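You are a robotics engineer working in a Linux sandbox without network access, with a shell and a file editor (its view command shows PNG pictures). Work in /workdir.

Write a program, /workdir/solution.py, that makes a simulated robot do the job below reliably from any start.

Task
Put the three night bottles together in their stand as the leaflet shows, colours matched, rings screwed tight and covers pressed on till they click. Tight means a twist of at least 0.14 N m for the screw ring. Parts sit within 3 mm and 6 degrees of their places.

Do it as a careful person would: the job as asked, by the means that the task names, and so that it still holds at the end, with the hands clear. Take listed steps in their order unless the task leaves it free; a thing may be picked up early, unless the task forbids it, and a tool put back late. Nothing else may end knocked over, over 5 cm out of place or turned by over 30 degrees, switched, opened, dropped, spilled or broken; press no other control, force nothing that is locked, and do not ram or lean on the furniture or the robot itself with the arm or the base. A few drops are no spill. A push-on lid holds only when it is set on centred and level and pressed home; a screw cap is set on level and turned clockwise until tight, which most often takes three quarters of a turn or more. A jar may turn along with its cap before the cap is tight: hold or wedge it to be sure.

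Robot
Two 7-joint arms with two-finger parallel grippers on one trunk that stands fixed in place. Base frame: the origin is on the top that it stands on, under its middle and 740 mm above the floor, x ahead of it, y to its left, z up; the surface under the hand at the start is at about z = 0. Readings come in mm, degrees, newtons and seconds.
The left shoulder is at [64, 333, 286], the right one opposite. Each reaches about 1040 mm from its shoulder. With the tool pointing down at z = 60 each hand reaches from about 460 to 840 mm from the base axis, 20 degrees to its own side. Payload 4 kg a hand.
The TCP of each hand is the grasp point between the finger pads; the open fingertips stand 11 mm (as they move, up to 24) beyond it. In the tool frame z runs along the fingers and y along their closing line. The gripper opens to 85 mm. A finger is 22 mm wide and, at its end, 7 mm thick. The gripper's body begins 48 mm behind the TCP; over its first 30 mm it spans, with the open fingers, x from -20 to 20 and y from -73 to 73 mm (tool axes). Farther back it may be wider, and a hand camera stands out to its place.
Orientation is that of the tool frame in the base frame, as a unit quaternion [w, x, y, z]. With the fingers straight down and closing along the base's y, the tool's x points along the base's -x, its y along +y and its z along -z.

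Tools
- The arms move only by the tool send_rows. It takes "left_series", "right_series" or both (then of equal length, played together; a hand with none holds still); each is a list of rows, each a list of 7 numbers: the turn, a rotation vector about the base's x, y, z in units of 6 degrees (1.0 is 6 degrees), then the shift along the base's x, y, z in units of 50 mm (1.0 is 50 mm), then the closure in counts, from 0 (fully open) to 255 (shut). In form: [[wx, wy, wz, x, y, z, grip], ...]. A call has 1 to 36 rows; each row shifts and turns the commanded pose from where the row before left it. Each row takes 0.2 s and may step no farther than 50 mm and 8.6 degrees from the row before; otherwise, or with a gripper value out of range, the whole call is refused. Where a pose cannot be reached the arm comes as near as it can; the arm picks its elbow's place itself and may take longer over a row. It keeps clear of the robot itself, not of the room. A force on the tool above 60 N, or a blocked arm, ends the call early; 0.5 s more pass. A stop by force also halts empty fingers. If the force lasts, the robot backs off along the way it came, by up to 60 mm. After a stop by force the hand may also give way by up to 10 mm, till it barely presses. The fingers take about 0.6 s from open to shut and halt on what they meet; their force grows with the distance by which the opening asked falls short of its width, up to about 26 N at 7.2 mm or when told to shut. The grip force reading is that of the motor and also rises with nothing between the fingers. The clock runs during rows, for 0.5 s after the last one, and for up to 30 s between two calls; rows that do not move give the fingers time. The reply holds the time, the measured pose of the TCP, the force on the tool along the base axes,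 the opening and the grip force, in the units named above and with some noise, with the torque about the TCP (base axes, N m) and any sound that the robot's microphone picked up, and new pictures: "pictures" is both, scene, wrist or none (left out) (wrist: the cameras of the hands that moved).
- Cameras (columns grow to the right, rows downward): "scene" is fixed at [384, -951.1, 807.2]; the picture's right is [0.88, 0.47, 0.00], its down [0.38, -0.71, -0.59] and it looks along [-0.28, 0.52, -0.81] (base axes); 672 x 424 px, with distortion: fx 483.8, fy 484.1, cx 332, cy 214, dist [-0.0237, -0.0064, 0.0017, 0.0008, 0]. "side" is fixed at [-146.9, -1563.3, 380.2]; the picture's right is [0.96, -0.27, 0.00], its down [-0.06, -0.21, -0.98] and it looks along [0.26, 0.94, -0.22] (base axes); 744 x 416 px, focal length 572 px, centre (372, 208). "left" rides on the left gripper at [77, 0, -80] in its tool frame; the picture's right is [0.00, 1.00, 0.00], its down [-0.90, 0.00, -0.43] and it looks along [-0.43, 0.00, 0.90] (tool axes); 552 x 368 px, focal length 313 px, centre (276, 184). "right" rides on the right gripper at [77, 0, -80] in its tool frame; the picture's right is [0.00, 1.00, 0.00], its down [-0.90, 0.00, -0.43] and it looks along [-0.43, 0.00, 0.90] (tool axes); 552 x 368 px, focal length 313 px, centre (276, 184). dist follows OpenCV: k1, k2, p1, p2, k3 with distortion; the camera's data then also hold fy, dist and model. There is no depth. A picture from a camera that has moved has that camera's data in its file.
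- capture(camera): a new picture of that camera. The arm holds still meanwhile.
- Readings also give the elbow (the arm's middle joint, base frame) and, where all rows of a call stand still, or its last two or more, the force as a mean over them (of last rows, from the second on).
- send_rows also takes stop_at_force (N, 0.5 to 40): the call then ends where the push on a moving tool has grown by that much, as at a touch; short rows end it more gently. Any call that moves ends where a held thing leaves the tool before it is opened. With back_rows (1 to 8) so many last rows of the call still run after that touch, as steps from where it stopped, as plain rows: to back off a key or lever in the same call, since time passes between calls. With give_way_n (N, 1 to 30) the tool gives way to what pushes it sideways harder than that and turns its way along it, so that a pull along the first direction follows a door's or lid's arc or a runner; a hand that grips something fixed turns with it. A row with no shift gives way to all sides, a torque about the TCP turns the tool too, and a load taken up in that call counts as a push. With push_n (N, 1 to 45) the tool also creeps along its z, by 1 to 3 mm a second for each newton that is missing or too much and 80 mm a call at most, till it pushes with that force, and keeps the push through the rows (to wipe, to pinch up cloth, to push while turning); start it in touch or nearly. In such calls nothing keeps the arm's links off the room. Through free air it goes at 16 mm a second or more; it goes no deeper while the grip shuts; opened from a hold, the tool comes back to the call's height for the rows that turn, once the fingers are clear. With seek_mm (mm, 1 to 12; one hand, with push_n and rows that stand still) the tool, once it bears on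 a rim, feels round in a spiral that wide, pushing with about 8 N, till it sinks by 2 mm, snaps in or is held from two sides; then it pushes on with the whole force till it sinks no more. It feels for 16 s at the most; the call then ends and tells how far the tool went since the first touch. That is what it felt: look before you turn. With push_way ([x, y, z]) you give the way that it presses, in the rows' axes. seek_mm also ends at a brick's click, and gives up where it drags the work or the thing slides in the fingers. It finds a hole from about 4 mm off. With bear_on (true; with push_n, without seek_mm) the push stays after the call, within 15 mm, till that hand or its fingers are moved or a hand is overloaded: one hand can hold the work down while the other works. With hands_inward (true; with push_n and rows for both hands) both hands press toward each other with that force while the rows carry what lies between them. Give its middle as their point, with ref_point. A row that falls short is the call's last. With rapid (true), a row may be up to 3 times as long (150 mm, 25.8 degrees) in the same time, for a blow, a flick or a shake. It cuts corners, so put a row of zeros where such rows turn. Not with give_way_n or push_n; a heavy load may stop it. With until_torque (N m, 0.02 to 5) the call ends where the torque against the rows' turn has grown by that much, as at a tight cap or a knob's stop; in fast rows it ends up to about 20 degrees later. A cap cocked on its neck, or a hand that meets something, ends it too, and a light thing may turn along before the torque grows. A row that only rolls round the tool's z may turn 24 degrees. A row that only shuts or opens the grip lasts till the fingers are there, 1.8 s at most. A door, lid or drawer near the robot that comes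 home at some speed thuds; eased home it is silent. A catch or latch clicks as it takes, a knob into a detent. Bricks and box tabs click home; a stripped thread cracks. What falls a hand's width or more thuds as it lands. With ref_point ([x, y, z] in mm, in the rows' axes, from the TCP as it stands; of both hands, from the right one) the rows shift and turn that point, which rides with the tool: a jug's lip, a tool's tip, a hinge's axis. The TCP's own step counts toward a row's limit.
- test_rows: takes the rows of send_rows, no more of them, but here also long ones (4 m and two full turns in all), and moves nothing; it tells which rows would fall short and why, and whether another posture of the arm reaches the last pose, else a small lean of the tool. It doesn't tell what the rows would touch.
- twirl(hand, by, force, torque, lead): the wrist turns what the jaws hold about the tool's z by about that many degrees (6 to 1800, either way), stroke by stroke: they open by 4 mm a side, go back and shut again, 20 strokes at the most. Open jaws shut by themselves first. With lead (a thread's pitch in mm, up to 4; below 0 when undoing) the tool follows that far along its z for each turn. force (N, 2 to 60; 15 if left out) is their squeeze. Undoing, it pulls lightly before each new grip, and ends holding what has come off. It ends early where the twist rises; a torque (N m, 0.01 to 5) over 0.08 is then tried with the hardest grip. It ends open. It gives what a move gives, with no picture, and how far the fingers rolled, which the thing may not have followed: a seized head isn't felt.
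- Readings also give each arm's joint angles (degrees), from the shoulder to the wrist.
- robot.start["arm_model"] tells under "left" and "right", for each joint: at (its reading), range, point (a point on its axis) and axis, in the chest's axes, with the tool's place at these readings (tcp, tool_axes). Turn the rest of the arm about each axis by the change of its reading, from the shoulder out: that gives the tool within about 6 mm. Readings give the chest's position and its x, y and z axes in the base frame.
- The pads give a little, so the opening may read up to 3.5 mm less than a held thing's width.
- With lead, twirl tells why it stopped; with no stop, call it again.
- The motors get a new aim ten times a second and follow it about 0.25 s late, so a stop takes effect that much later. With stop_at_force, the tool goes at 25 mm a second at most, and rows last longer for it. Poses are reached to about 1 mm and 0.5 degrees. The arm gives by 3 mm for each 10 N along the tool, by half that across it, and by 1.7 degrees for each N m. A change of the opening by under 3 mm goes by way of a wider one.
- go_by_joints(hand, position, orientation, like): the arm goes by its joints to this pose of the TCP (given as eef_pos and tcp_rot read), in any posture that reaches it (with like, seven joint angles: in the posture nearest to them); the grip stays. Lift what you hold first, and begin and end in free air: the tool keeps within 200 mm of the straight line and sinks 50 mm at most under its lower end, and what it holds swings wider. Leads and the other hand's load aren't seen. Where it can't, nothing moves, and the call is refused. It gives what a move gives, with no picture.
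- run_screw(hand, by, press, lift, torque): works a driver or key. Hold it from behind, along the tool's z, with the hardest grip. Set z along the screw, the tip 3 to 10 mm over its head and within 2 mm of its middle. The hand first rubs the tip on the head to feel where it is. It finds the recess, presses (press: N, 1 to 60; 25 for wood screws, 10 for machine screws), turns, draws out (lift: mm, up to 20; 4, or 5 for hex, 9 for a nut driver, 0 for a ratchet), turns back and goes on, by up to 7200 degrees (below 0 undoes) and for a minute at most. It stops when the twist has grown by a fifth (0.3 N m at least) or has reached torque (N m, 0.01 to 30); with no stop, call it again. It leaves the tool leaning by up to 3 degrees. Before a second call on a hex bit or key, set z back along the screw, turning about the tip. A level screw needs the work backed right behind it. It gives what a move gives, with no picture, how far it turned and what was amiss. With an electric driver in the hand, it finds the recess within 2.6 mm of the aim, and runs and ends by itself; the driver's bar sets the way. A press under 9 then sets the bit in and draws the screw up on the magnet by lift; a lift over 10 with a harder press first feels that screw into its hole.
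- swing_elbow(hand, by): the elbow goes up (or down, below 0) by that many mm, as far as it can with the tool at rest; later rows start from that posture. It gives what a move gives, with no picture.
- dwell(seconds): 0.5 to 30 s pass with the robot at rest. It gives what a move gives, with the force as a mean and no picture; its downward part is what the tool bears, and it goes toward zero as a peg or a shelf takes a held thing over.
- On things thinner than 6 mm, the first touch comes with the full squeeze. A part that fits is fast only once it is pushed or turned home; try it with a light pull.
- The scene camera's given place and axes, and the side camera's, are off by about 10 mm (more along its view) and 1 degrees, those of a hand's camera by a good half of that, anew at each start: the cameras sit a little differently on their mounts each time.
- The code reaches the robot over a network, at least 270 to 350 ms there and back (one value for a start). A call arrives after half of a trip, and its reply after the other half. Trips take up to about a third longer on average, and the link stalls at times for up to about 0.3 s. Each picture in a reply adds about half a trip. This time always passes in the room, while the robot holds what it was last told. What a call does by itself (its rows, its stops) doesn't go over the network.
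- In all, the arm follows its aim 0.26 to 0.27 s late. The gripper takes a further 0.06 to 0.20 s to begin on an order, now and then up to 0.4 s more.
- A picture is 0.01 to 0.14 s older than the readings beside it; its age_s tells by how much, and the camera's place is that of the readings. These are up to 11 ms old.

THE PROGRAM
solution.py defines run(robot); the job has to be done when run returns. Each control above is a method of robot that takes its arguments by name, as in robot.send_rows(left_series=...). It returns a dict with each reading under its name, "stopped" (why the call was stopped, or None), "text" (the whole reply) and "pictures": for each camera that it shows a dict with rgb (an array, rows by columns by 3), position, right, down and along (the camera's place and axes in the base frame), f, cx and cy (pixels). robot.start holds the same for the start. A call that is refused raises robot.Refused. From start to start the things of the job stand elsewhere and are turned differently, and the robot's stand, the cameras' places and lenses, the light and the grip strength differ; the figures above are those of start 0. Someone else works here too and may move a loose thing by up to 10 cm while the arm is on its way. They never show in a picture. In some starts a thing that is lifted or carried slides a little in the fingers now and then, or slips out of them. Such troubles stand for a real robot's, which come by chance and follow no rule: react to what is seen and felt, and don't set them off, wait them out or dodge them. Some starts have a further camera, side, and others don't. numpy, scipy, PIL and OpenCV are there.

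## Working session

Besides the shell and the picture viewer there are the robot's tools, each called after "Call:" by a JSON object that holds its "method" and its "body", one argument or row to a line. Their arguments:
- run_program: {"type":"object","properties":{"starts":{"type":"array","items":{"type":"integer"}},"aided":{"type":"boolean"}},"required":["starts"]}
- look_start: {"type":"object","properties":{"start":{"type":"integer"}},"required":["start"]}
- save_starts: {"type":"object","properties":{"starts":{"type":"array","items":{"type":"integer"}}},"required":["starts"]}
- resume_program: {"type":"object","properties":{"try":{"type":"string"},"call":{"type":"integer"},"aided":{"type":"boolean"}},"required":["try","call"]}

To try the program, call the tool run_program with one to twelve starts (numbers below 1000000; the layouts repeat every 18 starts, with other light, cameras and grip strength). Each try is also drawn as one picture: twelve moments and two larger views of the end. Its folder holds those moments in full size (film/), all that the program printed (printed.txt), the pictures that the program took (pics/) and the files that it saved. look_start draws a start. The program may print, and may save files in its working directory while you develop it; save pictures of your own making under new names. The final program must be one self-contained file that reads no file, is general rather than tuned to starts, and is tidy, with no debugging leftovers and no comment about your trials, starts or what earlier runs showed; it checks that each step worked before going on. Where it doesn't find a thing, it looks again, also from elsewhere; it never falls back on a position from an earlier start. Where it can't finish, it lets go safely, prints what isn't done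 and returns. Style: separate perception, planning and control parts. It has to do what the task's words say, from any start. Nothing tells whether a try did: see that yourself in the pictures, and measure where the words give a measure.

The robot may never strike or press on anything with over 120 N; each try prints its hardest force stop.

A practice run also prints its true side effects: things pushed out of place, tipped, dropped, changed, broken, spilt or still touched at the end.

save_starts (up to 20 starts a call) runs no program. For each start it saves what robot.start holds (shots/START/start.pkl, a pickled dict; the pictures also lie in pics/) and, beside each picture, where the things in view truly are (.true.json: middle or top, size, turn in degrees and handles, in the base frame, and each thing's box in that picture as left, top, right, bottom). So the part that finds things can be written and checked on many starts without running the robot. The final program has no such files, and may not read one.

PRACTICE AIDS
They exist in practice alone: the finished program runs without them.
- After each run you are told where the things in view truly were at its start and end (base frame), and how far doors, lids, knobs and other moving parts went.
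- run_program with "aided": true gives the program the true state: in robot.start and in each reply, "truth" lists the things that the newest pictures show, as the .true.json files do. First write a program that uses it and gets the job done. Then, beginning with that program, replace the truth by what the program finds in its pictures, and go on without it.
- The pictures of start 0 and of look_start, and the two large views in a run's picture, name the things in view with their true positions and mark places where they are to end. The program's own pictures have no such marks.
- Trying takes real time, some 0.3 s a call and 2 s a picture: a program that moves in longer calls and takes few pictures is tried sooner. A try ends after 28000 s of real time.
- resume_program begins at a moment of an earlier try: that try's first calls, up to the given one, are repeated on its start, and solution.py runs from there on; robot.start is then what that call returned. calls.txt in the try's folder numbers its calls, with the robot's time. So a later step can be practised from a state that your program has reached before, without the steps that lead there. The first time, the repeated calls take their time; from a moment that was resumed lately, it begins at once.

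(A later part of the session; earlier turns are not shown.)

View /workdir/view/a.png

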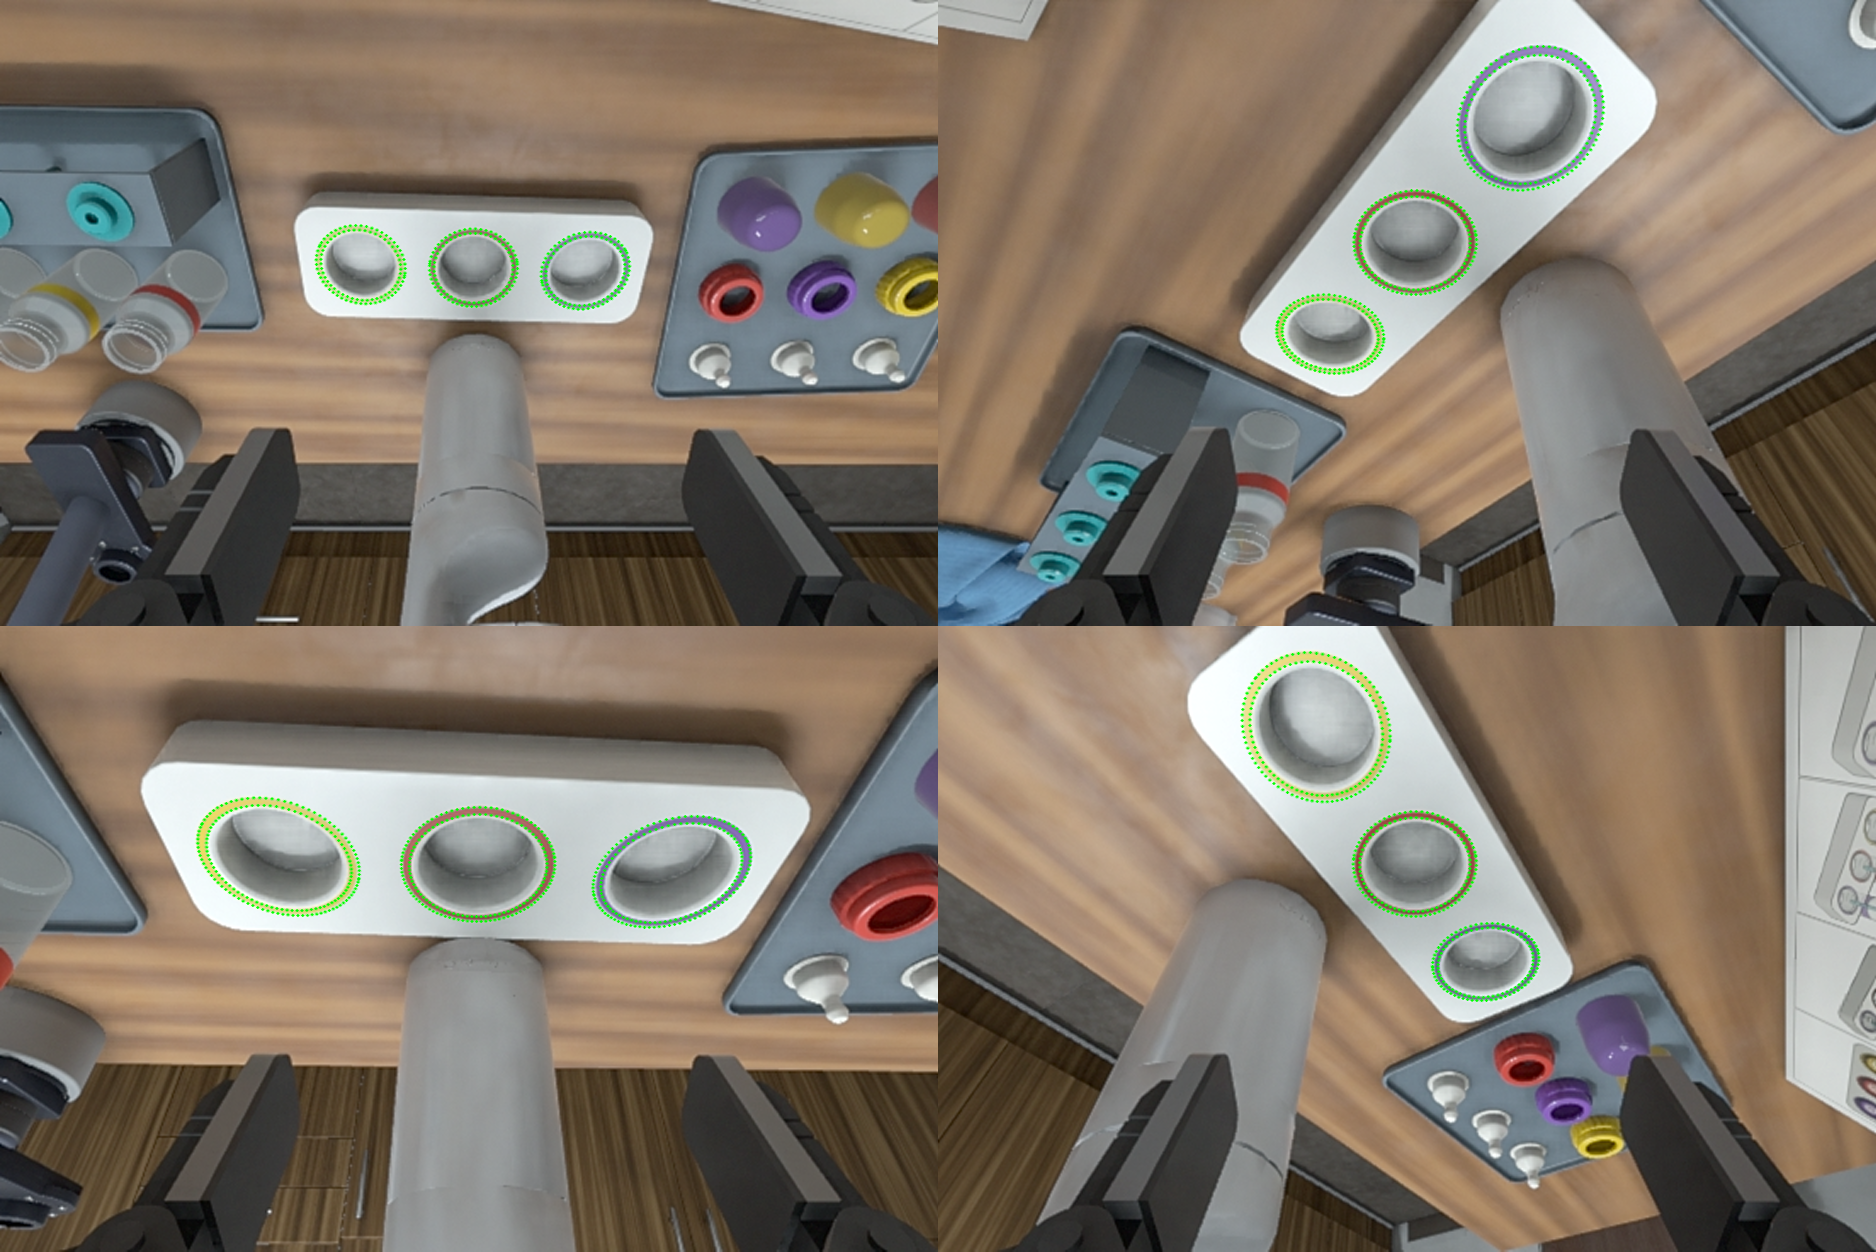

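```bash
cd /workdir && ls && ls src runs && cat src/a_base.py src/b_parts.py
```

```text
__pycache__
devlib.py
devrobot.py
dl.py
dv.py
geo.py
kin.py
mont.py
pics
runs
shots
solution.py
src
start0
t_cmd.py
t_col.py
t_kin.py
t_screw.py
view
runs:
002_start16
003_start0
004_start0
005_start0
006_start0
007_start0
008_start0
009_start0
010_start0
011_start0
012_start0
013_start7
014_start0
015_start0
016_start1
016_start2
016_start3
016_start4
016_start5
016_start7
017_start10
017_start11
017_start12
017_start13
017_start14
017_start15
017_start17
017_start2
017_start6
017_start7
017_start8
017_start9

src:
a_base.py
b_parts.py
c_see.py
d_plan.py
e_control.py
"""Puts three night bottles together in their stand: bottles, vents, teats, rings, covers.

Lengths are in mm, angles in degrees, forces in N, all in the robot's base frame.
"""
from copy import copy
from dataclasses import dataclass, field
from functools import cached_property
from itertools import combinations, permutations, product

import cv2
import numpy as np
from scipy.spatial.transform import Rotation
from scipy.stats import qmc

UP = np.array([0.0, 0.0, 1.0])


class Trouble(Exception):
    """A step did not work; the message says what was seen or felt."""


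# ======================================================================================
# Geometry
# ======================================================================================

def unit(v):
    v = np.asarray(v, float)
    return v / np.maximum(np.linalg.norm(v, axis=-1, keepdims=True), 1e-9)


def turn(vector):
    """Rotation matrix of a rotation vector given in degrees."""
    return Rotation.from_rotvec(np.asarray(vector, float), degrees=True).as_matrix()


def turn_between(a, b):
    """Rotation vector, in degrees, that takes orientation a to orientation b."""
    return Rotation.from_matrix(b @ a.T).as_rotvec(degrees=True)


def wrap(angle):
    return (angle + 180.0) % 360.0 - 180.0


def heading(azimuth):
    return np.array([np.cos(np.radians(azimuth)), np.sin(np.radians(azimuth)), 0.0])


def azimuth_of(v):
    return float(np.degrees(np.arctan2(v[1], v[0])))


def angle_between(a, b):
    return float(np.degrees(np.arccos(np.clip(unit(a) @ unit(b), -1.0, 1.0))))


def gap(a, b):
    """Distance between two points as seen from above."""
    return float(np.hypot(a[0] - b[0], a[1] - b[1]))


def at_height(point, z):
    return np.array([point[0], point[1], z], float)


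def tool_axes(azimuth, lean):
    """Fingers down, the camera on the side of `azimuth` and the wrist leaning that way."""
    out, t = heading(azimuth), np.radians(lean)
    x = np.cos(t) * out - np.sin(t) * UP
    z = -np.sin(t) * out - np.cos(t) * UP
    return np.column_stack([x, np.cross(z, x), z])


@dataclass
class Pose:
    p: np.ndarray
    R: np.ndarray

    def raised(self, dz):
        return Pose(self.p + dz * UP, self.R)

    def lifted_to(self, z):
        return Pose(at_height(self.p, z), self.R)

    def turned(self, vector, about):
        Q = turn(vector)
        return Pose(about + Q @ (self.p - about), Q @ self.R)

    def to_base(self, points):
        return np.asarray(points, float) @ self.R.T + self.p

    def to_local(self, points):
        return (np.asarray(points, float) - self.p) @ self.R

    @property
    def azimuth(self):
        return azimuth_of(np.cross(UP, self.R[:, 1]))


# ======================================================================================
# The parts
# ======================================================================================

class Shape:
    """A solid of revolution, given by its section: (radius, height) pairs, anticlockwise.

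    `creases` are the corners of the section that show as lines, and `band` is the pair of
    corners between which a clear part is painted.
    """
    CELL = 0.25

    def __init__(self, name, section, creases=(), band=None):
        self.name, self.creases, self.band = name, creases, band
        self.section = np.array(section, float)
        self.radius, self.height = self.section.max(axis=0)
        self.bore = self.section[:, 0].min()
        self.sides = np.roll(self.section, -1, axis=0) - self.section
        self.normals = unit(self.sides[:, ::-1] * [1, -1])
        margin = 8
        solid = np.zeros((int(self.height / self.CELL) + 2 * margin, 2 * int(self.radius / self.CELL) + 4 * margin), np.uint8)
        middle = solid.shape[1] // 2
        for sign in (1, -1):
            cv2.fillPoly(solid, [np.round(self.section * [sign, 1] / self.CELL + [middle, margin]).astype(np.int32)], 1)
        self.core, self.margin = cv2.erode(solid, np.ones((5, 5), np.uint8))[:, middle:].astype(bool), margin

    def contains(self, points):
        r = np.minimum(np.hypot(points[..., 0], points[..., 1]) / self.CELL, self.core.shape[1] - 1)
        z = np.clip(points[..., 2] / self.CELL + self.margin, 0, self.core.shape[0] - 1)
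        return self.core[z.astype(int), r.astype(int)]


BOTTLE = Shape("bottle", [(0, 0), (23, 0), (26, 3), (26, 56), (26, 68), (26, 74), (24, 79), (18.5, 84),
                          (18.5, 105), (15.5, 105), (15.5, 84), (0, 84)], creases=(8, 9), band=(3, 4))
VENT = Shape("vent", [(0, 0), (3.75, 0), (3.75, 60), (14, 71), (14, 74), (19, 74), (19, 77), (10, 77), (10, 87),
                      (4, 87), (4, 78), (0, 78)], creases=(8, 9))
TEAT = Shape("teat", [(0, 0), (18.25, 0), (18.25, 2), (14, 2), (14, 13), (11.5, 17.5), (5.5, 24), (4.75, 27),
                      (5.7, 33), (4.6, 36.3), (2.3, 37.7), (0, 38)])
RING = Shape("ring", [(20, 0), (24.5, 0), (24.5, 11.5), (21.3, 11.5), (21.3, 19), (19.8, 20.5), (15, 20.5),
                      (15, 18), (20, 18)])
COVER = Shape("cover", [(0, 0), (24.7, 0), (24.2, 10), (22.5, 30), (21, 38), (18.5, 43), (14, 46), (0, 47)])
WELL = Shape("well", [(31, 0), (34.5, 0), (34.5, 0.05), (31, 0.05)])

COLOURS = ("yellow", "red", "purple")
STAND_SIZE = (270.0, 96.0, 32.0)
WELL_SPACING = 88.0


@dataclass(eq=False)
class Part:
    """A part and where it is: the pose's origin is its foot, the pose's z its axis."""
    shape: Shape
    colour: str
    pose: Pose

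    def pieces(self):
        return [self]

    @property
    def axis(self):
        return self.pose.R[:, 2]

    @property
    def middle(self):
        return self.pose.p + self.shape.height / 2 * self.axis

    @property
    def tilt(self):
        return angle_between(self.axis, UP)

    def __str__(self):
        return f"{self.colour} {self.shape.name}" if self.colour in COLOURS else self.shape.name


@dataclass(eq=False)
class Stand:
    """The stand: the pose's origin is the middle of its top, the pose's x runs along its wells."""
    colours: tuple
    pose: Pose

    def pieces(self):
        return [Part(WELL, colour, Pose(self.well(colour), self.pose.R)) for colour in self.colours]

    def well(self, colour):
        return self.pose.to_base([(self.colours.index(colour) - 1) * WELL_SPACING, 0, 0])

    @property
    def middle(self):
        return self.pose.p


def standing(foot, axis=UP):
    """The pose of a part with this foot and axis."""
    axis = unit(axis)
    x = unit(np.cross([0, 1, 0] if abs(axis[1]) < 0.9 else [1, 0, 0], axis))
    return Pose(np.asarray(foot, float), np.column_stack([x, np.cross(axis, x), axis]))
```

```bash
cd /workdir && cat src/c_see.py
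```

```text
# ======================================================================================
# Perception: cameras and pictures
# ======================================================================================

GREEN_SIGN = {"yellow": 1, "teal": 1, "red": -1, "purple": -1}
DIRECTIONS = 8


class Eye:
    """A hand camera: how it sits on the hand, and the mix of its channels that cancels grey and wood."""

    def __init__(self, picture, tool):
        stated = self.stated_pose(picture)
        self.mount = Pose(tool.to_local(stated.p), tool.R.T @ stated.R)
        self.shift, self.twist = np.zeros(3), np.eye(3)
        self.green = np.array([-0.357, 0.812, -0.462])

    @staticmethod
    def stated_pose(picture):
        u, _, v = np.linalg.svd(np.column_stack([picture["right"], picture["down"], picture["along"]]))
        return Pose(np.array(picture["position"], float), u @ v)

    def balance(self, picture):
        pixels = cv2.resize(np.asarray(picture["rgb"]), None, fx=0.25, fy=0.25, interpolation=cv2.INTER_AREA)
        pixels = pixels.reshape(-1, 3).astype(float)
        pixels = pixels[(pixels.max(axis=1) > 50) & (pixels.max(axis=1) < 245)]
        pixels /= pixels.sum(axis=1, keepdims=True)
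        for width in (0.02, 0.015, 0.01, 0.01, 0.01):
            weights = np.exp(-(pixels @ self.green / width) ** 2)
            scatter = (pixels * weights[:, None]).T @ pixels + 0.2 * (np.eye(3) - np.outer(self.green, self.green))
            green = np.linalg.eigh(scatter)[1][:, 0]
            self.green = green * np.sign(green[1])


class View:
    """One picture of a hand camera."""

    def __init__(self, picture, eye, width):
        self.eye, self.width, self.stated = eye, width, Eye.stated_pose(picture)
        R = self.stated.R @ eye.mount.R.T
        self.tool = Pose(self.stated.p - R @ eye.mount.p, R)
        self.focal = np.array([picture["f"], picture.get("fy", picture["f"])], float)
        self.centre = np.array([picture["cx"], picture["cy"]], float) - 0.5
        self.distortion = np.array(picture.get("dist", np.zeros(5)), float)
        self.rgb = cv2.GaussianBlur(np.asarray(picture["rgb"], np.float32), (0, 0), 0.7)
        self.size = np.array(self.rgb.shape[1::-1])
        self.green = cv2.GaussianBlur(self.rgb @ eye.green.astype(np.float32), (0, 0), 0.5)

    @property
    def camera(self):
        return Pose(self.stated.to_base(self.eye.shift), self.stated.R @ self.eye.twist)

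    def project(self, points):
        local = self.camera.to_local(points)
        depth = np.maximum(local[..., 2], 1.0)
        x, y = np.clip(local[..., 0] / depth, -1.6, 1.6), np.clip(local[..., 1] / depth, -1.6, 1.6)
        k1, k2, p1, p2, k3 = self.distortion
        r2 = x * x + y * y
        scale = 1 + r2 * (k1 + r2 * (k2 + r2 * k3))
        bent = [x * scale + 2 * p1 * x * y + p2 * (r2 + 2 * x * x), y * scale + p1 * (r2 + 2 * y * y) + 2 * p2 * x * y]
        return np.stack(bent, axis=-1) * self.focal + self.centre

    def ray(self, pixel):
        flat = cv2.undistortPoints(((np.asarray(pixel, float) - self.centre) / self.focal).reshape(1, 1, 2),
                                   np.eye(3), self.distortion).ravel()
        return unit(self.camera.R @ [flat[0], flat[1], 1.0])

    def on_level(self, pixel, z):
        ray, origin = self.ray(pixel), self.camera.p
        return origin + ray * (z - origin[2]) / min(ray[2], -1e-3)

    def shows(self, points, border=3):
        """Which points are in the picture and not behind the fingers."""
        pixels = self.project(points)
        seen = np.all((pixels > border) & (pixels < self.size - 1 - border), axis=-1)
        origin, tip, half = self.tool.to_local(self.camera.p), finger_reach(self.width), self.width / 2
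        rays = self.tool.to_local(points) - origin
        rays[np.abs(rays) < 1e-6] = 1e-6
        for low, high in (((-12, half + 0.3, tip - 38), (12, half + 9, tip + 1)),
                          ((-15, half + 6, -60), (15, half + 22, tip - 16)),
                          ((-21, half + 2, -75), (21, 76, tip - 33))):
            for side in (1, -1):
                a, b = (np.multiply(low, (1, side, 1)) - origin) / rays, (np.multiply(high, (1, side, 1)) - origin) / rays
                enter, leave = np.minimum(a, b).max(axis=-1), np.maximum(a, b).min(axis=-1)
                seen &= ~((enter < leave) & (enter < 1) & (leave > 0))
        return seen

    @cached_property
    def masks(self):
        """For each colour of the parts, the pixels that have it."""
        total = self.rgb.sum(axis=2) + 25
        warmth, green = (self.rgb[..., 0] - self.rgb[..., 2]) / total, self.green / total
        return {"yellow": (green > 0.022 + 0.05 * warmth) & (warmth > 0.03),
                "teal": (green > 0.028) & (warmth < -0.06),
                "red": (green < -0.028) & (warmth > 0.02),
                "purple": (green < -0.032) & (warmth <= 0.02),
                "white": (np.abs(green) < 0.02) & (warmth > -0.035) & (warmth < 0.075) & (total > 200)}

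    @cached_property
    def edge_maps(self):
        """Edge strength near each pixel by direction: plain edges first, then those of green against magenta."""
        dx, dy = (cv2.Sobel(np.dstack([self.rgb, self.green]), -1, *order) / 8 for order in ((1, 0), (0, 1)))
        plain, signed = [], []
        for angle in np.arange(DIRECTIONS) * np.pi / DIRECTIONS:
            slope = np.float32(np.cos(angle)) * dx + np.float32(np.sin(angle)) * dy
            plain.append(plain_strength(slope[..., :3]))
            signed.append(slope[..., 3])
        maps = plain + [colour_strength(-s) for s in signed] + [colour_strength(s) for s in signed]
        return np.stack([cv2.blur(cv2.dilate((255 * m).astype(np.uint8), np.ones((3, 3))), (3, 3)) for m in maps])


def plain_strength(slope):
    size = np.sum(slope * slope, axis=-1)
    return size / (size + 7.0 ** 2)


def colour_strength(slope):
    size = np.maximum(slope, 0) ** 2
    return size / (size + 2.2 ** 2)


# ======================================================================================
# Perception: fitting shapes to edges
# ======================================================================================

@dataclass
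class Contour:
    """Points on the edges of a thing as a view should show them."""
    points: np.ndarray   # in the base frame
    pixels: np.ndarray
    normals: np.ndarray  # across the edge in the picture, outward
    pulls: np.ndarray    # pixels along the normal for each mm that the point moves
    signs: np.ndarray    # the sign of the green channel inside the edge; 0 for a plain edge

    def __len__(self):
        return len(self.points)


def edges_of(shape, eye, spacing):
    """The edges of a shape seen from `eye`, all in its own frame: points, outward directions, and
    which of them part the shape's colour from what lies behind it."""
    distance, bearing = max(np.hypot(eye[0], eye[1]), 1e-6), np.arctan2(eye[1], eye[0])
    rows = []
    for i, ((r, z), side, normal) in enumerate(zip(shape.section, shape.sides, shape.normals)):
        banded = shape.band is not None and i == shape.band[0]
        if abs(normal[0]) > 1e-6 and r + side[0] / 2 > 0.1:
            cosine = (r - normal[1] * (eye[2] - z) / normal[0]) / distance
            if abs(cosine) < 1 and normal[0] > 0:
                count = int(np.ceil(np.hypot(*side) * distance / np.linalg.norm(eye) / spacing))
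                along = np.repeat((np.arange(count) + 0.5) / count, 2)
                angles = np.tile([1.0, -1.0], count) * np.arccos(cosine)
                rows.append(np.column_stack([r + along * side[0], z + along * side[1], angles, np.tile(
                    [*normal, side[0], 0, side[1], banded, 0], (2 * count, 1))]))
        if r < 0.1:
            continue
        count = int(np.ceil(2 * np.pi * r / spacing))
        angles = (np.arange(count) + 0.5) * 2 * np.pi / count
        before = shape.normals[i - 1]
        faces = [n[0] * (distance * np.cos(angles) - r) + n[1] * (eye[2] - z) > 0 for n in (before, normal)]
        painted = shape.band is not None and i in shape.band
        if painted:
            keep, outward = faces[0], (0, -1 if banded else 1)
        elif before[0] * normal[1] - before[1] * normal[0] > 0:
            keep, outward = faces[0] | faces[1] if i in shape.creases else faces[0] ^ faces[1], before + normal
        else:
            continue
        rows.append(np.column_stack([np.tile([r, z], (count, 1)), angles, np.tile([*outward, 0, 1, 0, painted], (count, 1)),
                                     faces[0] & faces[1]])[keep])
    r, z, angles, out_r, out_z, run_r, run_round, run_z, painted, inner = np.vstack(rows).T
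    radial = np.column_stack([np.cos(angles + bearing), np.sin(angles + bearing), np.zeros(len(r))])
    points = r[:, None] * radial + z[:, None] * UP
    sight = unit(eye - points)
    tangents = run_r[:, None] * radial + run_round[:, None] * np.cross(UP, radial) + run_z[:, None] * UP
    across = unit(np.cross(tangents, sight))
    across *= np.sign(np.sum(across * (out_r[:, None] * radial + out_z[:, None] * UP), axis=1))[:, None]
    steps = np.arange(1.0, np.hypot(2 * shape.radius, shape.height), 1.5)[:, None, None]
    visible = ~shape.contains(points + steps * sight).any(axis=0)
    if shape.band is None:
        painted = ~shape.contains(points - steps * sight).any(axis=0) & (inner == 0)
    return points[visible], across[visible], painted.astype(bool)[visible]


def contour_of(thing, view, floor=-np.inf):
    """The contour of a part or of the stand in a view, leaving out what is lower than `floor`."""
    camera, found = view.camera, []
    for part in thing.pieces():
        spacing = 3.0 * max(np.linalg.norm(part.middle - camera.p), 60) / view.focal[0]
        points, across, painted = edges_of(part.shape, part.pose.to_local(camera.p), spacing)
        found.append((part.pose.to_base(points), across @ part.pose.R.T, painted * GREEN_SIGN.get(part.colour, 0)))
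    points, across, signs = (np.concatenate(column) for column in zip(*found))
    keep = view.shows(points) & (points[:, 2] > floor)
    points, across, signs = points[keep], across[keep], signs[keep]
    pixels = view.project(points)
    tangents = unit(view.project(points + 0.1 * unit(np.cross(across, points - camera.p))) - pixels)
    step = (view.project(points + 0.1 * across) - pixels) / 0.1
    step -= tangents * np.sum(step * tangents, axis=1, keepdims=True)
    return Contour(points, pixels, unit(step), across * np.linalg.norm(step, axis=1, keepdims=True), signs)


def measure(contour, view, reach):
    """For each point of a contour: how many pixels out its edge lies, and how clear that edge is."""
    offsets = np.arange(-2 * reach - 1.5, 2 * reach + 1.6, 0.5)
    at = (contour.pixels[:, None] + offsets[:, None] * contour.normals[:, None]).astype(np.float32)
    rgb, green = (cv2.remap(image, at[..., 0], at[..., 1], cv2.INTER_LINEAR, borderMode=cv2.BORDER_REPLICATE)
                  for image in (view.rgb, view.green))
    plain, coloured = rgb[:, 2:] - rgb[:, :-2], (green[:, :-2] - green[:, 2:]) * contour.signs[:, None]
    is_plain = contour.signs[:, None] == 0
    slope = np.where(is_plain, np.linalg.norm(plain, axis=2), coloured)
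    strength = np.where(is_plain, plain_strength(plain), colour_strength(coloured))[:, 1:-1]
    before, here, after, offsets = slope[:, :-2], slope[:, 1:-1], slope[:, 2:], offsets[2:-2]
    merit = ((here >= before) & (here > after)) * strength * np.sqrt(np.abs(here)) * np.exp(-0.5 * (offsets / reach) ** 2)
    pick = np.arange(len(contour)), merit.argmax(axis=1)
    fine = 0.25 * (after[pick] - before[pick]) / np.maximum(2 * here[pick] - before[pick] - after[pick], 1e-6)
    return offsets[pick[1]] + np.clip(fine, -0.25, 0.25), strength[pick] * (merit[pick] > 0)


@dataclass
class Freedom:
    """How far a thing may be from where it is taken to be: shifts along and turns about `axes`."""
    shift: tuple
    twist: tuple = (0, 0, 0)
    axes: np.ndarray = field(default_factory=lambda: np.eye(3))
    floor: float = -np.inf

    @property
    def spread(self):
        return np.array([*self.shift, *self.twist], float)


def levers(points, pulls, pivot, axes):
    """Pixels along the normals for each mm of shift and each degree of turn about the pivot."""
    return np.hstack([pulls @ axes, np.radians(np.cross(points - pivot, pulls)) @ axes])


def displace(thing, change, axes):
    pose = thing.pose.turned(axes @ change[3:], thing.middle)
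    thing.pose = Pose(pose.p + axes @ change[:3], pose.R)


def refine(things, views, freedoms, reaches=(3, 2, 1.3, 1, 1), calibrate=False):
    """Move the things, and with `calibrate` the camera on its mount, till their edges meet those in the views."""
    spread = np.concatenate([f.spread for f in freedoms] + [np.array([6, 6, 6, 1, 1, 1]) * calibrate])
    total, eye = np.zeros(len(spread)), views[0].eye
    for reach in reaches:
        blocks = []
        for (i, thing), view in product(enumerate(things), views):
            contour = contour_of(thing, view, freedoms[i].floor)
            if len(contour) < 6:
                continue
            offsets, clarity = measure(contour, view, reach)
            rows = np.zeros((len(contour), len(spread)))
            rows[:, 6 * i:6 * i + 6] = levers(contour.points, contour.pulls, thing.middle, freedoms[i].axes)
            rows[:, -6:] = -levers(contour.points, contour.pulls, view.camera.p, view.camera.R)
            blocks.append((rows * spread, offsets, clarity * np.where(contour.signs == 0, 0.5, 1.0)))
        if not blocks:
            return
        rows, offsets, clarity = (np.concatenate(column) for column in zip(*blocks))
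        step = np.zeros(len(spread))
        for scale in (reach, 0.7 * reach, 0.5 * reach):
            weights = clarity / (1 + ((offsets - rows @ step) / scale) ** 2) ** 2
            step = np.linalg.solve((rows.T * weights) @ rows + np.eye(len(spread)), rows.T @ (weights * offsets) - total)
        total += step
        change = (step * spread).reshape(-1, 6)
        for thing, freedom, part in zip(things, freedoms, change):
            displace(thing, part, freedom.axes)
        eye.shift, eye.twist = eye.shift + eye.twist @ change[-1, :3], eye.twist @ turn(change[-1, 3:])


def support(thing, views, floor=-np.inf):
    """The share of a thing's outline that the views confirm, from 0 to 1."""
    votes, count = 0.0, 0.0
    for view in views:
        contour = contour_of(thing, view, floor)
        if len(contour) >= 6:
            offsets, clarity = measure(contour, view, 1.0)
            weights = np.where(contour.signs == 0, 0.3 if contour.signs.any() else 1.0, 1.0)
            votes += np.sum(weights * clarity * np.exp(-(offsets / 1.2) ** 4))
            count += weights.sum()
    return votes / count if count > 6 else 0.0


def guesses(thing, view, freedom, count):
    """The likeliest changes of a thing's pose within its freedom, by the edges in one view."""
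    contour = contour_of(thing, view, freedom.floor)
    if len(contour) < 6:
        return []
    changes = (2 * qmc.Halton(6, scramble=False).random(4000) - 1) * freedom.spread
    changes[0] = 0
    every = slice(None, None, max(1, len(contour) // 100))
    points, pixels, normals, signs = (a[every] for a in (contour.points, contour.pixels, contour.normals, contour.signs))
    motions = [np.tile(axis, (len(points), 1)) for axis in freedom.axes.T]
    motions += [np.radians(np.cross(axis, points - thing.middle)) for axis in freedom.axes.T]
    flow = np.stack([view.project(points + motion) - pixels for motion in motions])
    at = np.clip(np.rint(pixels + np.tensordot(changes, flow, 1)).astype(int), 0, view.size - 1)
    inward = normals * np.where(signs == 0, 1, signs)[:, None]
    direction = np.rint(np.arctan2(inward[:, 1], inward[:, 0]) * DIRECTIONS / np.pi).astype(int)
    layer = np.where(signs == 0, direction % DIRECTIONS, DIRECTIONS + direction % (2 * DIRECTIONS))
    scores = view.edge_maps[layer, at[..., 1], at[..., 0]] @ np.where(signs == 0, 0.4, 1.0)
    best = []
    for _ in range(count):
        i = scores.argmax()
        best.append(changes[i])
        scores[np.abs(at - at[i]).mean(axis=(1, 2)) < 2.0] = -1
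    return best


def track(thing, views, freedom, tries=3):
    """Fit a thing near where it is taken to be; gives its best pose and that pose's support."""
    results = []
    for change in [np.zeros(6)] + guesses(thing, views[-1], freedom, tries):
        trial = copy(thing)
        displace(trial, change, freedom.axes)
        refine([trial], views, [freedom])
        results.append((trial.pose, support(trial, views, freedom.floor)))
    return max(results, key=lambda result: result[1])
```

```bash
cd /workdir && cat src/d_plan.py src/e_control.py
```

```text
# ======================================================================================
# Planning
# ======================================================================================

class Kinematics:
    """One arm, with its elbow kept in the upright plane through shoulder and wrist."""

    def __init__(self, start, side):
        model = start["arm_model"][side]
        chest = Pose(np.array(start["chest position"], float), np.array(start["chest axes"], float).T)
        points, axes = chest.to_base(model["point"]), np.array(model["axis"]) @ chest.R.T
        Q, t, straight = np.eye(3), np.zeros(3), []
        for point, axis, reading in zip(points, axes, model["at"]):
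            point, axis = Q @ point + t, unit(Q @ axis)
            straight.append((point, axis))
            back = turn(-reading * axis)
            Q, t = back @ Q, back @ (t - point) + point
        heights = [point[2] for point, _ in straight]
        self.limits = np.array(model["range"], float)
        self.signs = np.array([np.sign(axis.sum()) for _, axis in straight])
        self.shoulder = at_height(straight[0][0], heights[1])
        self.upper, self.fore = heights[3] - heights[1], heights[5] - heights[3]
        self.hand = (Q @ chest.to_base(model["tcp"]) + t)[2] - heights[5]
        self.rest = Q @ chest.R @ np.array(model["tool_axes"], float).T

    def joints(self, pose):
        """Joint angles for a pose of the TCP, and how far they are from their limits."""
        reach = pose.p - self.hand * pose.R[:, 2] - self.shoulder
        length = np.linalg.norm(reach)
        cosine = (length ** 2 - self.upper ** 2 - self.fore ** 2) / (2 * self.upper * self.fore)
        elbow = np.arccos(np.clip(cosine, -1.0, 1.0))
        shoulder = np.arccos(reach[2] / length) - np.arctan2(self.fore * np.sin(elbow),
                                                             self.upper + self.fore * np.cos(elbow))
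        swing, shoulder, elbow = azimuth_of(reach), np.degrees(shoulder), np.degrees(elbow)
        W = (turn([0, 0, swing]) @ turn([0, shoulder + elbow, 0])).T @ pose.R @ self.rest.T
        roll, bend, spin = azimuth_of(W[:, 2]), angle_between(W[:, 2], UP), azimuth_of([-W[2, 0], W[2, 1]])
        if abs(roll) > 110:
            roll, bend, spin = wrap(roll + 180), -bend, wrap(spin + 180)
        q = self.signs * [swing, shoulder, 0.0, elbow, roll, bend, spin]
        margin = np.minimum(q - self.limits[:, 0], self.limits[:, 1] - q)
        return q, float(min(margin.min(), elbow - 20, abs(bend) - 8))

    def skeleton(self, q):
        """Shoulder, elbow, wrist and the pose of the TCP at joint angles q."""
        a = self.signs * q
        Q = turn([0, 0, a[0]]) @ turn([0, a[1], 0])
        elbow = self.shoulder + self.upper * Q[:, 2]
        Q = Q @ turn([0, 0, a[2]]) @ turn([0, a[3], 0])
        wrist = elbow + self.fore * Q[:, 2]
        Q = Q @ turn([0, 0, a[4]]) @ turn([0, a[5], 0]) @ turn([0, 0, a[6]])
        return self.shoulder, elbow, wrist, Pose(wrist + self.hand * Q[:, 2], Q @ self.rest)

    def outward(self, point):
        return azimuth_of(np.asarray(point)[:2] - self.shoulder[:2])


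def finger_reach(width):
    """How far the fingertips stand beyond the TCP at an opening."""
    return float(np.interp(width, [0, 18, 35, 52, 68, 85], [24, 23.5, 22, 19.3, 15.4, 11]))


def hand_spheres(width):
    """The hand as spheres (x, y, z, radius) in the tool frame."""
    tip, half = finger_reach(width), width / 2
    finger = [(x, half + 3.5, tip - back, 4.5) for x in (-7, 7) for back in (4, 13, 22, 32)]
    finger += [(0, half + 9, tip - 28, 9), (0, half + 13, tip - 43, 15),
               (0, 0.55 * half + 33, tip - 60, 16), (0, 46 + half / 4, -68, 17),
               (0, 22, -72, 28), (55, 24, -147, 25)]
    middle = [(0, 0, -108, 43), (0, 0, -150, 48), (0, 0, -200, 48), (0, 0, -250, 48), (0, 0, -305, 52),
              (81, 0, -93, 19), (56, 0, -100, 15), (-45, 0, -92, 20), (-45, 0, -108, 20)]
    return np.array(finger + [(x, -y, z, r) for x, y, z, r in finger] + middle, float)


def spheres_along(a, b, radius, count):
    return np.column_stack([np.linspace(a, b, count), np.full(count, radius)])


class Obstacles:
    """Upright posts, blocks, loose spheres and half-spaces that the arm has to keep away from."""

    def __init__(self):
        self.posts, self.blocks, self.walls, self.spheres = [], [], [], np.zeros((0, 4))

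    def add_post(self, centre, radius, top):
        self.posts.append((centre[0], centre[1], radius, top))

    def add_block(self, centre, azimuth, length, width, top):
        self.blocks.append((at_height(centre, 0), turn([0, 0, azimuth]), np.array([length / 2, width / 2, top])))

    def add_wall(self, point, normal, top=np.inf):
        self.walls.append((np.asarray(point, float), unit(normal), top))

    def add_spheres(self, spheres):
        self.spheres = np.vstack([self.spheres, spheres])

    def clearance(self, spheres):
        """The least distance between any of these spheres and any obstacle."""
        c, distances = spheres[:, :3], []
        if self.posts:
            posts = np.array(self.posts)
            side = np.linalg.norm(c[:, None, :2] - posts[:, :2], axis=2) - posts[:, 2]
            over = c[:, None, 2] - posts[:, 3]
            outside = np.hypot(np.maximum(side, 0), np.maximum(over, 0))
            distances.append((outside + np.minimum(np.maximum(side, over), 0)).min(axis=1))
        for centre, axes, half in self.blocks:
            d = np.abs((c - centre) @ axes) - half
            distances.append(np.linalg.norm(np.maximum(d, 0), axis=1) + np.minimum(d.max(axis=1), 0))
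        for point, normal, top in self.walls:
            distances.append(np.maximum((c - point) @ normal, c[:, 2] - top))
        if len(self.spheres):
            between = np.linalg.norm(c[:, None] - self.spheres[:, :3], axis=2) - self.spheres[:, 3]
            distances.append(between.min(axis=1))
        return float((np.min(distances, axis=0) - spheres[:, 3]).min())


def arm_spheres(kinematics, q, width):
    """The moving part of an arm, from above its shoulder to its fingers, as spheres."""
    shoulder, elbow, wrist, pose = kinematics.skeleton(q)
    hand = hand_spheres(width)
    hand[:, :3] = pose.to_base(hand[:, :3])
    return np.vstack([hand, spheres_along(elbow, wrist, 52, 7),
                      spheres_along(0.6 * shoulder + 0.4 * elbow, elbow, 55, 6)])


# ======================================================================================
# Control
# ======================================================================================

OPEN, SHUT = 85.3, 0.0
GIVE = 0.33  # mm that the arm yields for each N
DOWN = [0.0, 0.0, -1.0]


class Arm:
    """Moves one arm, and keeps its latest readings and the pose that it aims at."""

    def __init__(self, robot, side):
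        self.robot, self.side = robot, side
        self.kinematics = Kinematics(robot.start, side)
        self.opening = OPEN
        self.read(robot.start)
        self.aim = self.pose

    def read(self, reply):
        w, x, y, z = reply[self.side + "_tcp_rot"]
        self.pose = Pose(np.array(reply[self.side + "_eef_pos"], float), Rotation.from_quat([x, y, z, w]).as_matrix())
        self.q = np.array(reply[self.side + "_joint angles"], float)
        self.force = np.array(reply[self.side + "_wrist_force"], float)
        self.width = reply[self.side + "_width"]
        self.stopped, self.text = reply["stopped"], reply["text"]

    def move(self, *way, step=30.0, turn_step=8.4, **options):
        """Go in straight lines through poses, where a number sets the opening; tells why it stopped early."""
        rows = []
        for item in way:
            pose, self.opening = (item, self.opening) if isinstance(item, Pose) else (self.aim, item)
            closure = 255.0 if self.opening == SHUT else float(np.clip((OPEN - self.opening) / OPEN * 253, 0, 255))
            spin, shift = turn_between(self.aim.R, pose.R), pose.p - self.aim.p
            n = int(max(1, np.ceil(np.linalg.norm(shift) / step), np.ceil(np.linalg.norm(spin) / turn_step)))
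            rows += [[float(v) for v in (*(spin / n / 6), *(shift / n / 50), closure)]] * n
            self.aim = pose
        for first in range(0, len(rows), 36):
            self.read(self.robot.send_rows(**{self.side + "_series": rows[first:first + 36]}, **options))
            if self.stopped:
                self.aim = self.pose
                break
        if "push_n" in options and not self.stopped:
            self.aim = self.aim.lifted_to(self.pose.p[2] - GIVE * self.force[2])
        return self.stopped

    def settle(self, tolerance=1.5):
        """In free air, take out what the arm's aim has drifted."""
        for _ in range(2):
            goal = self.aim
            if np.linalg.norm(goal.p - self.pose.p) < tolerance and \
                    np.linalg.norm(turn_between(self.pose.R, goal.R)) < 0.8:
                break
            self.aim = self.pose
            self.move(goal)

    def grip(self, opening):
        self.move(opening)

    def swing(self, pose):
        """Go through free air by the joints."""
        x, y, z, w = Rotation.from_matrix(pose.R).as_quat()
        self.read(self.robot.go_by_joints(
            hand=self.side, position=[float(v) for v in pose.p], orientation=[float(v) for v in (w, x, y, z)],
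            like=[float(v) for v in self.kinematics.joints(pose)[0]]))
        self.aim = self.pose if self.stopped else pose
        return self.stopped

    def picture(self):
        return self.robot.capture(camera=self.side)["pictures"][self.side]
```

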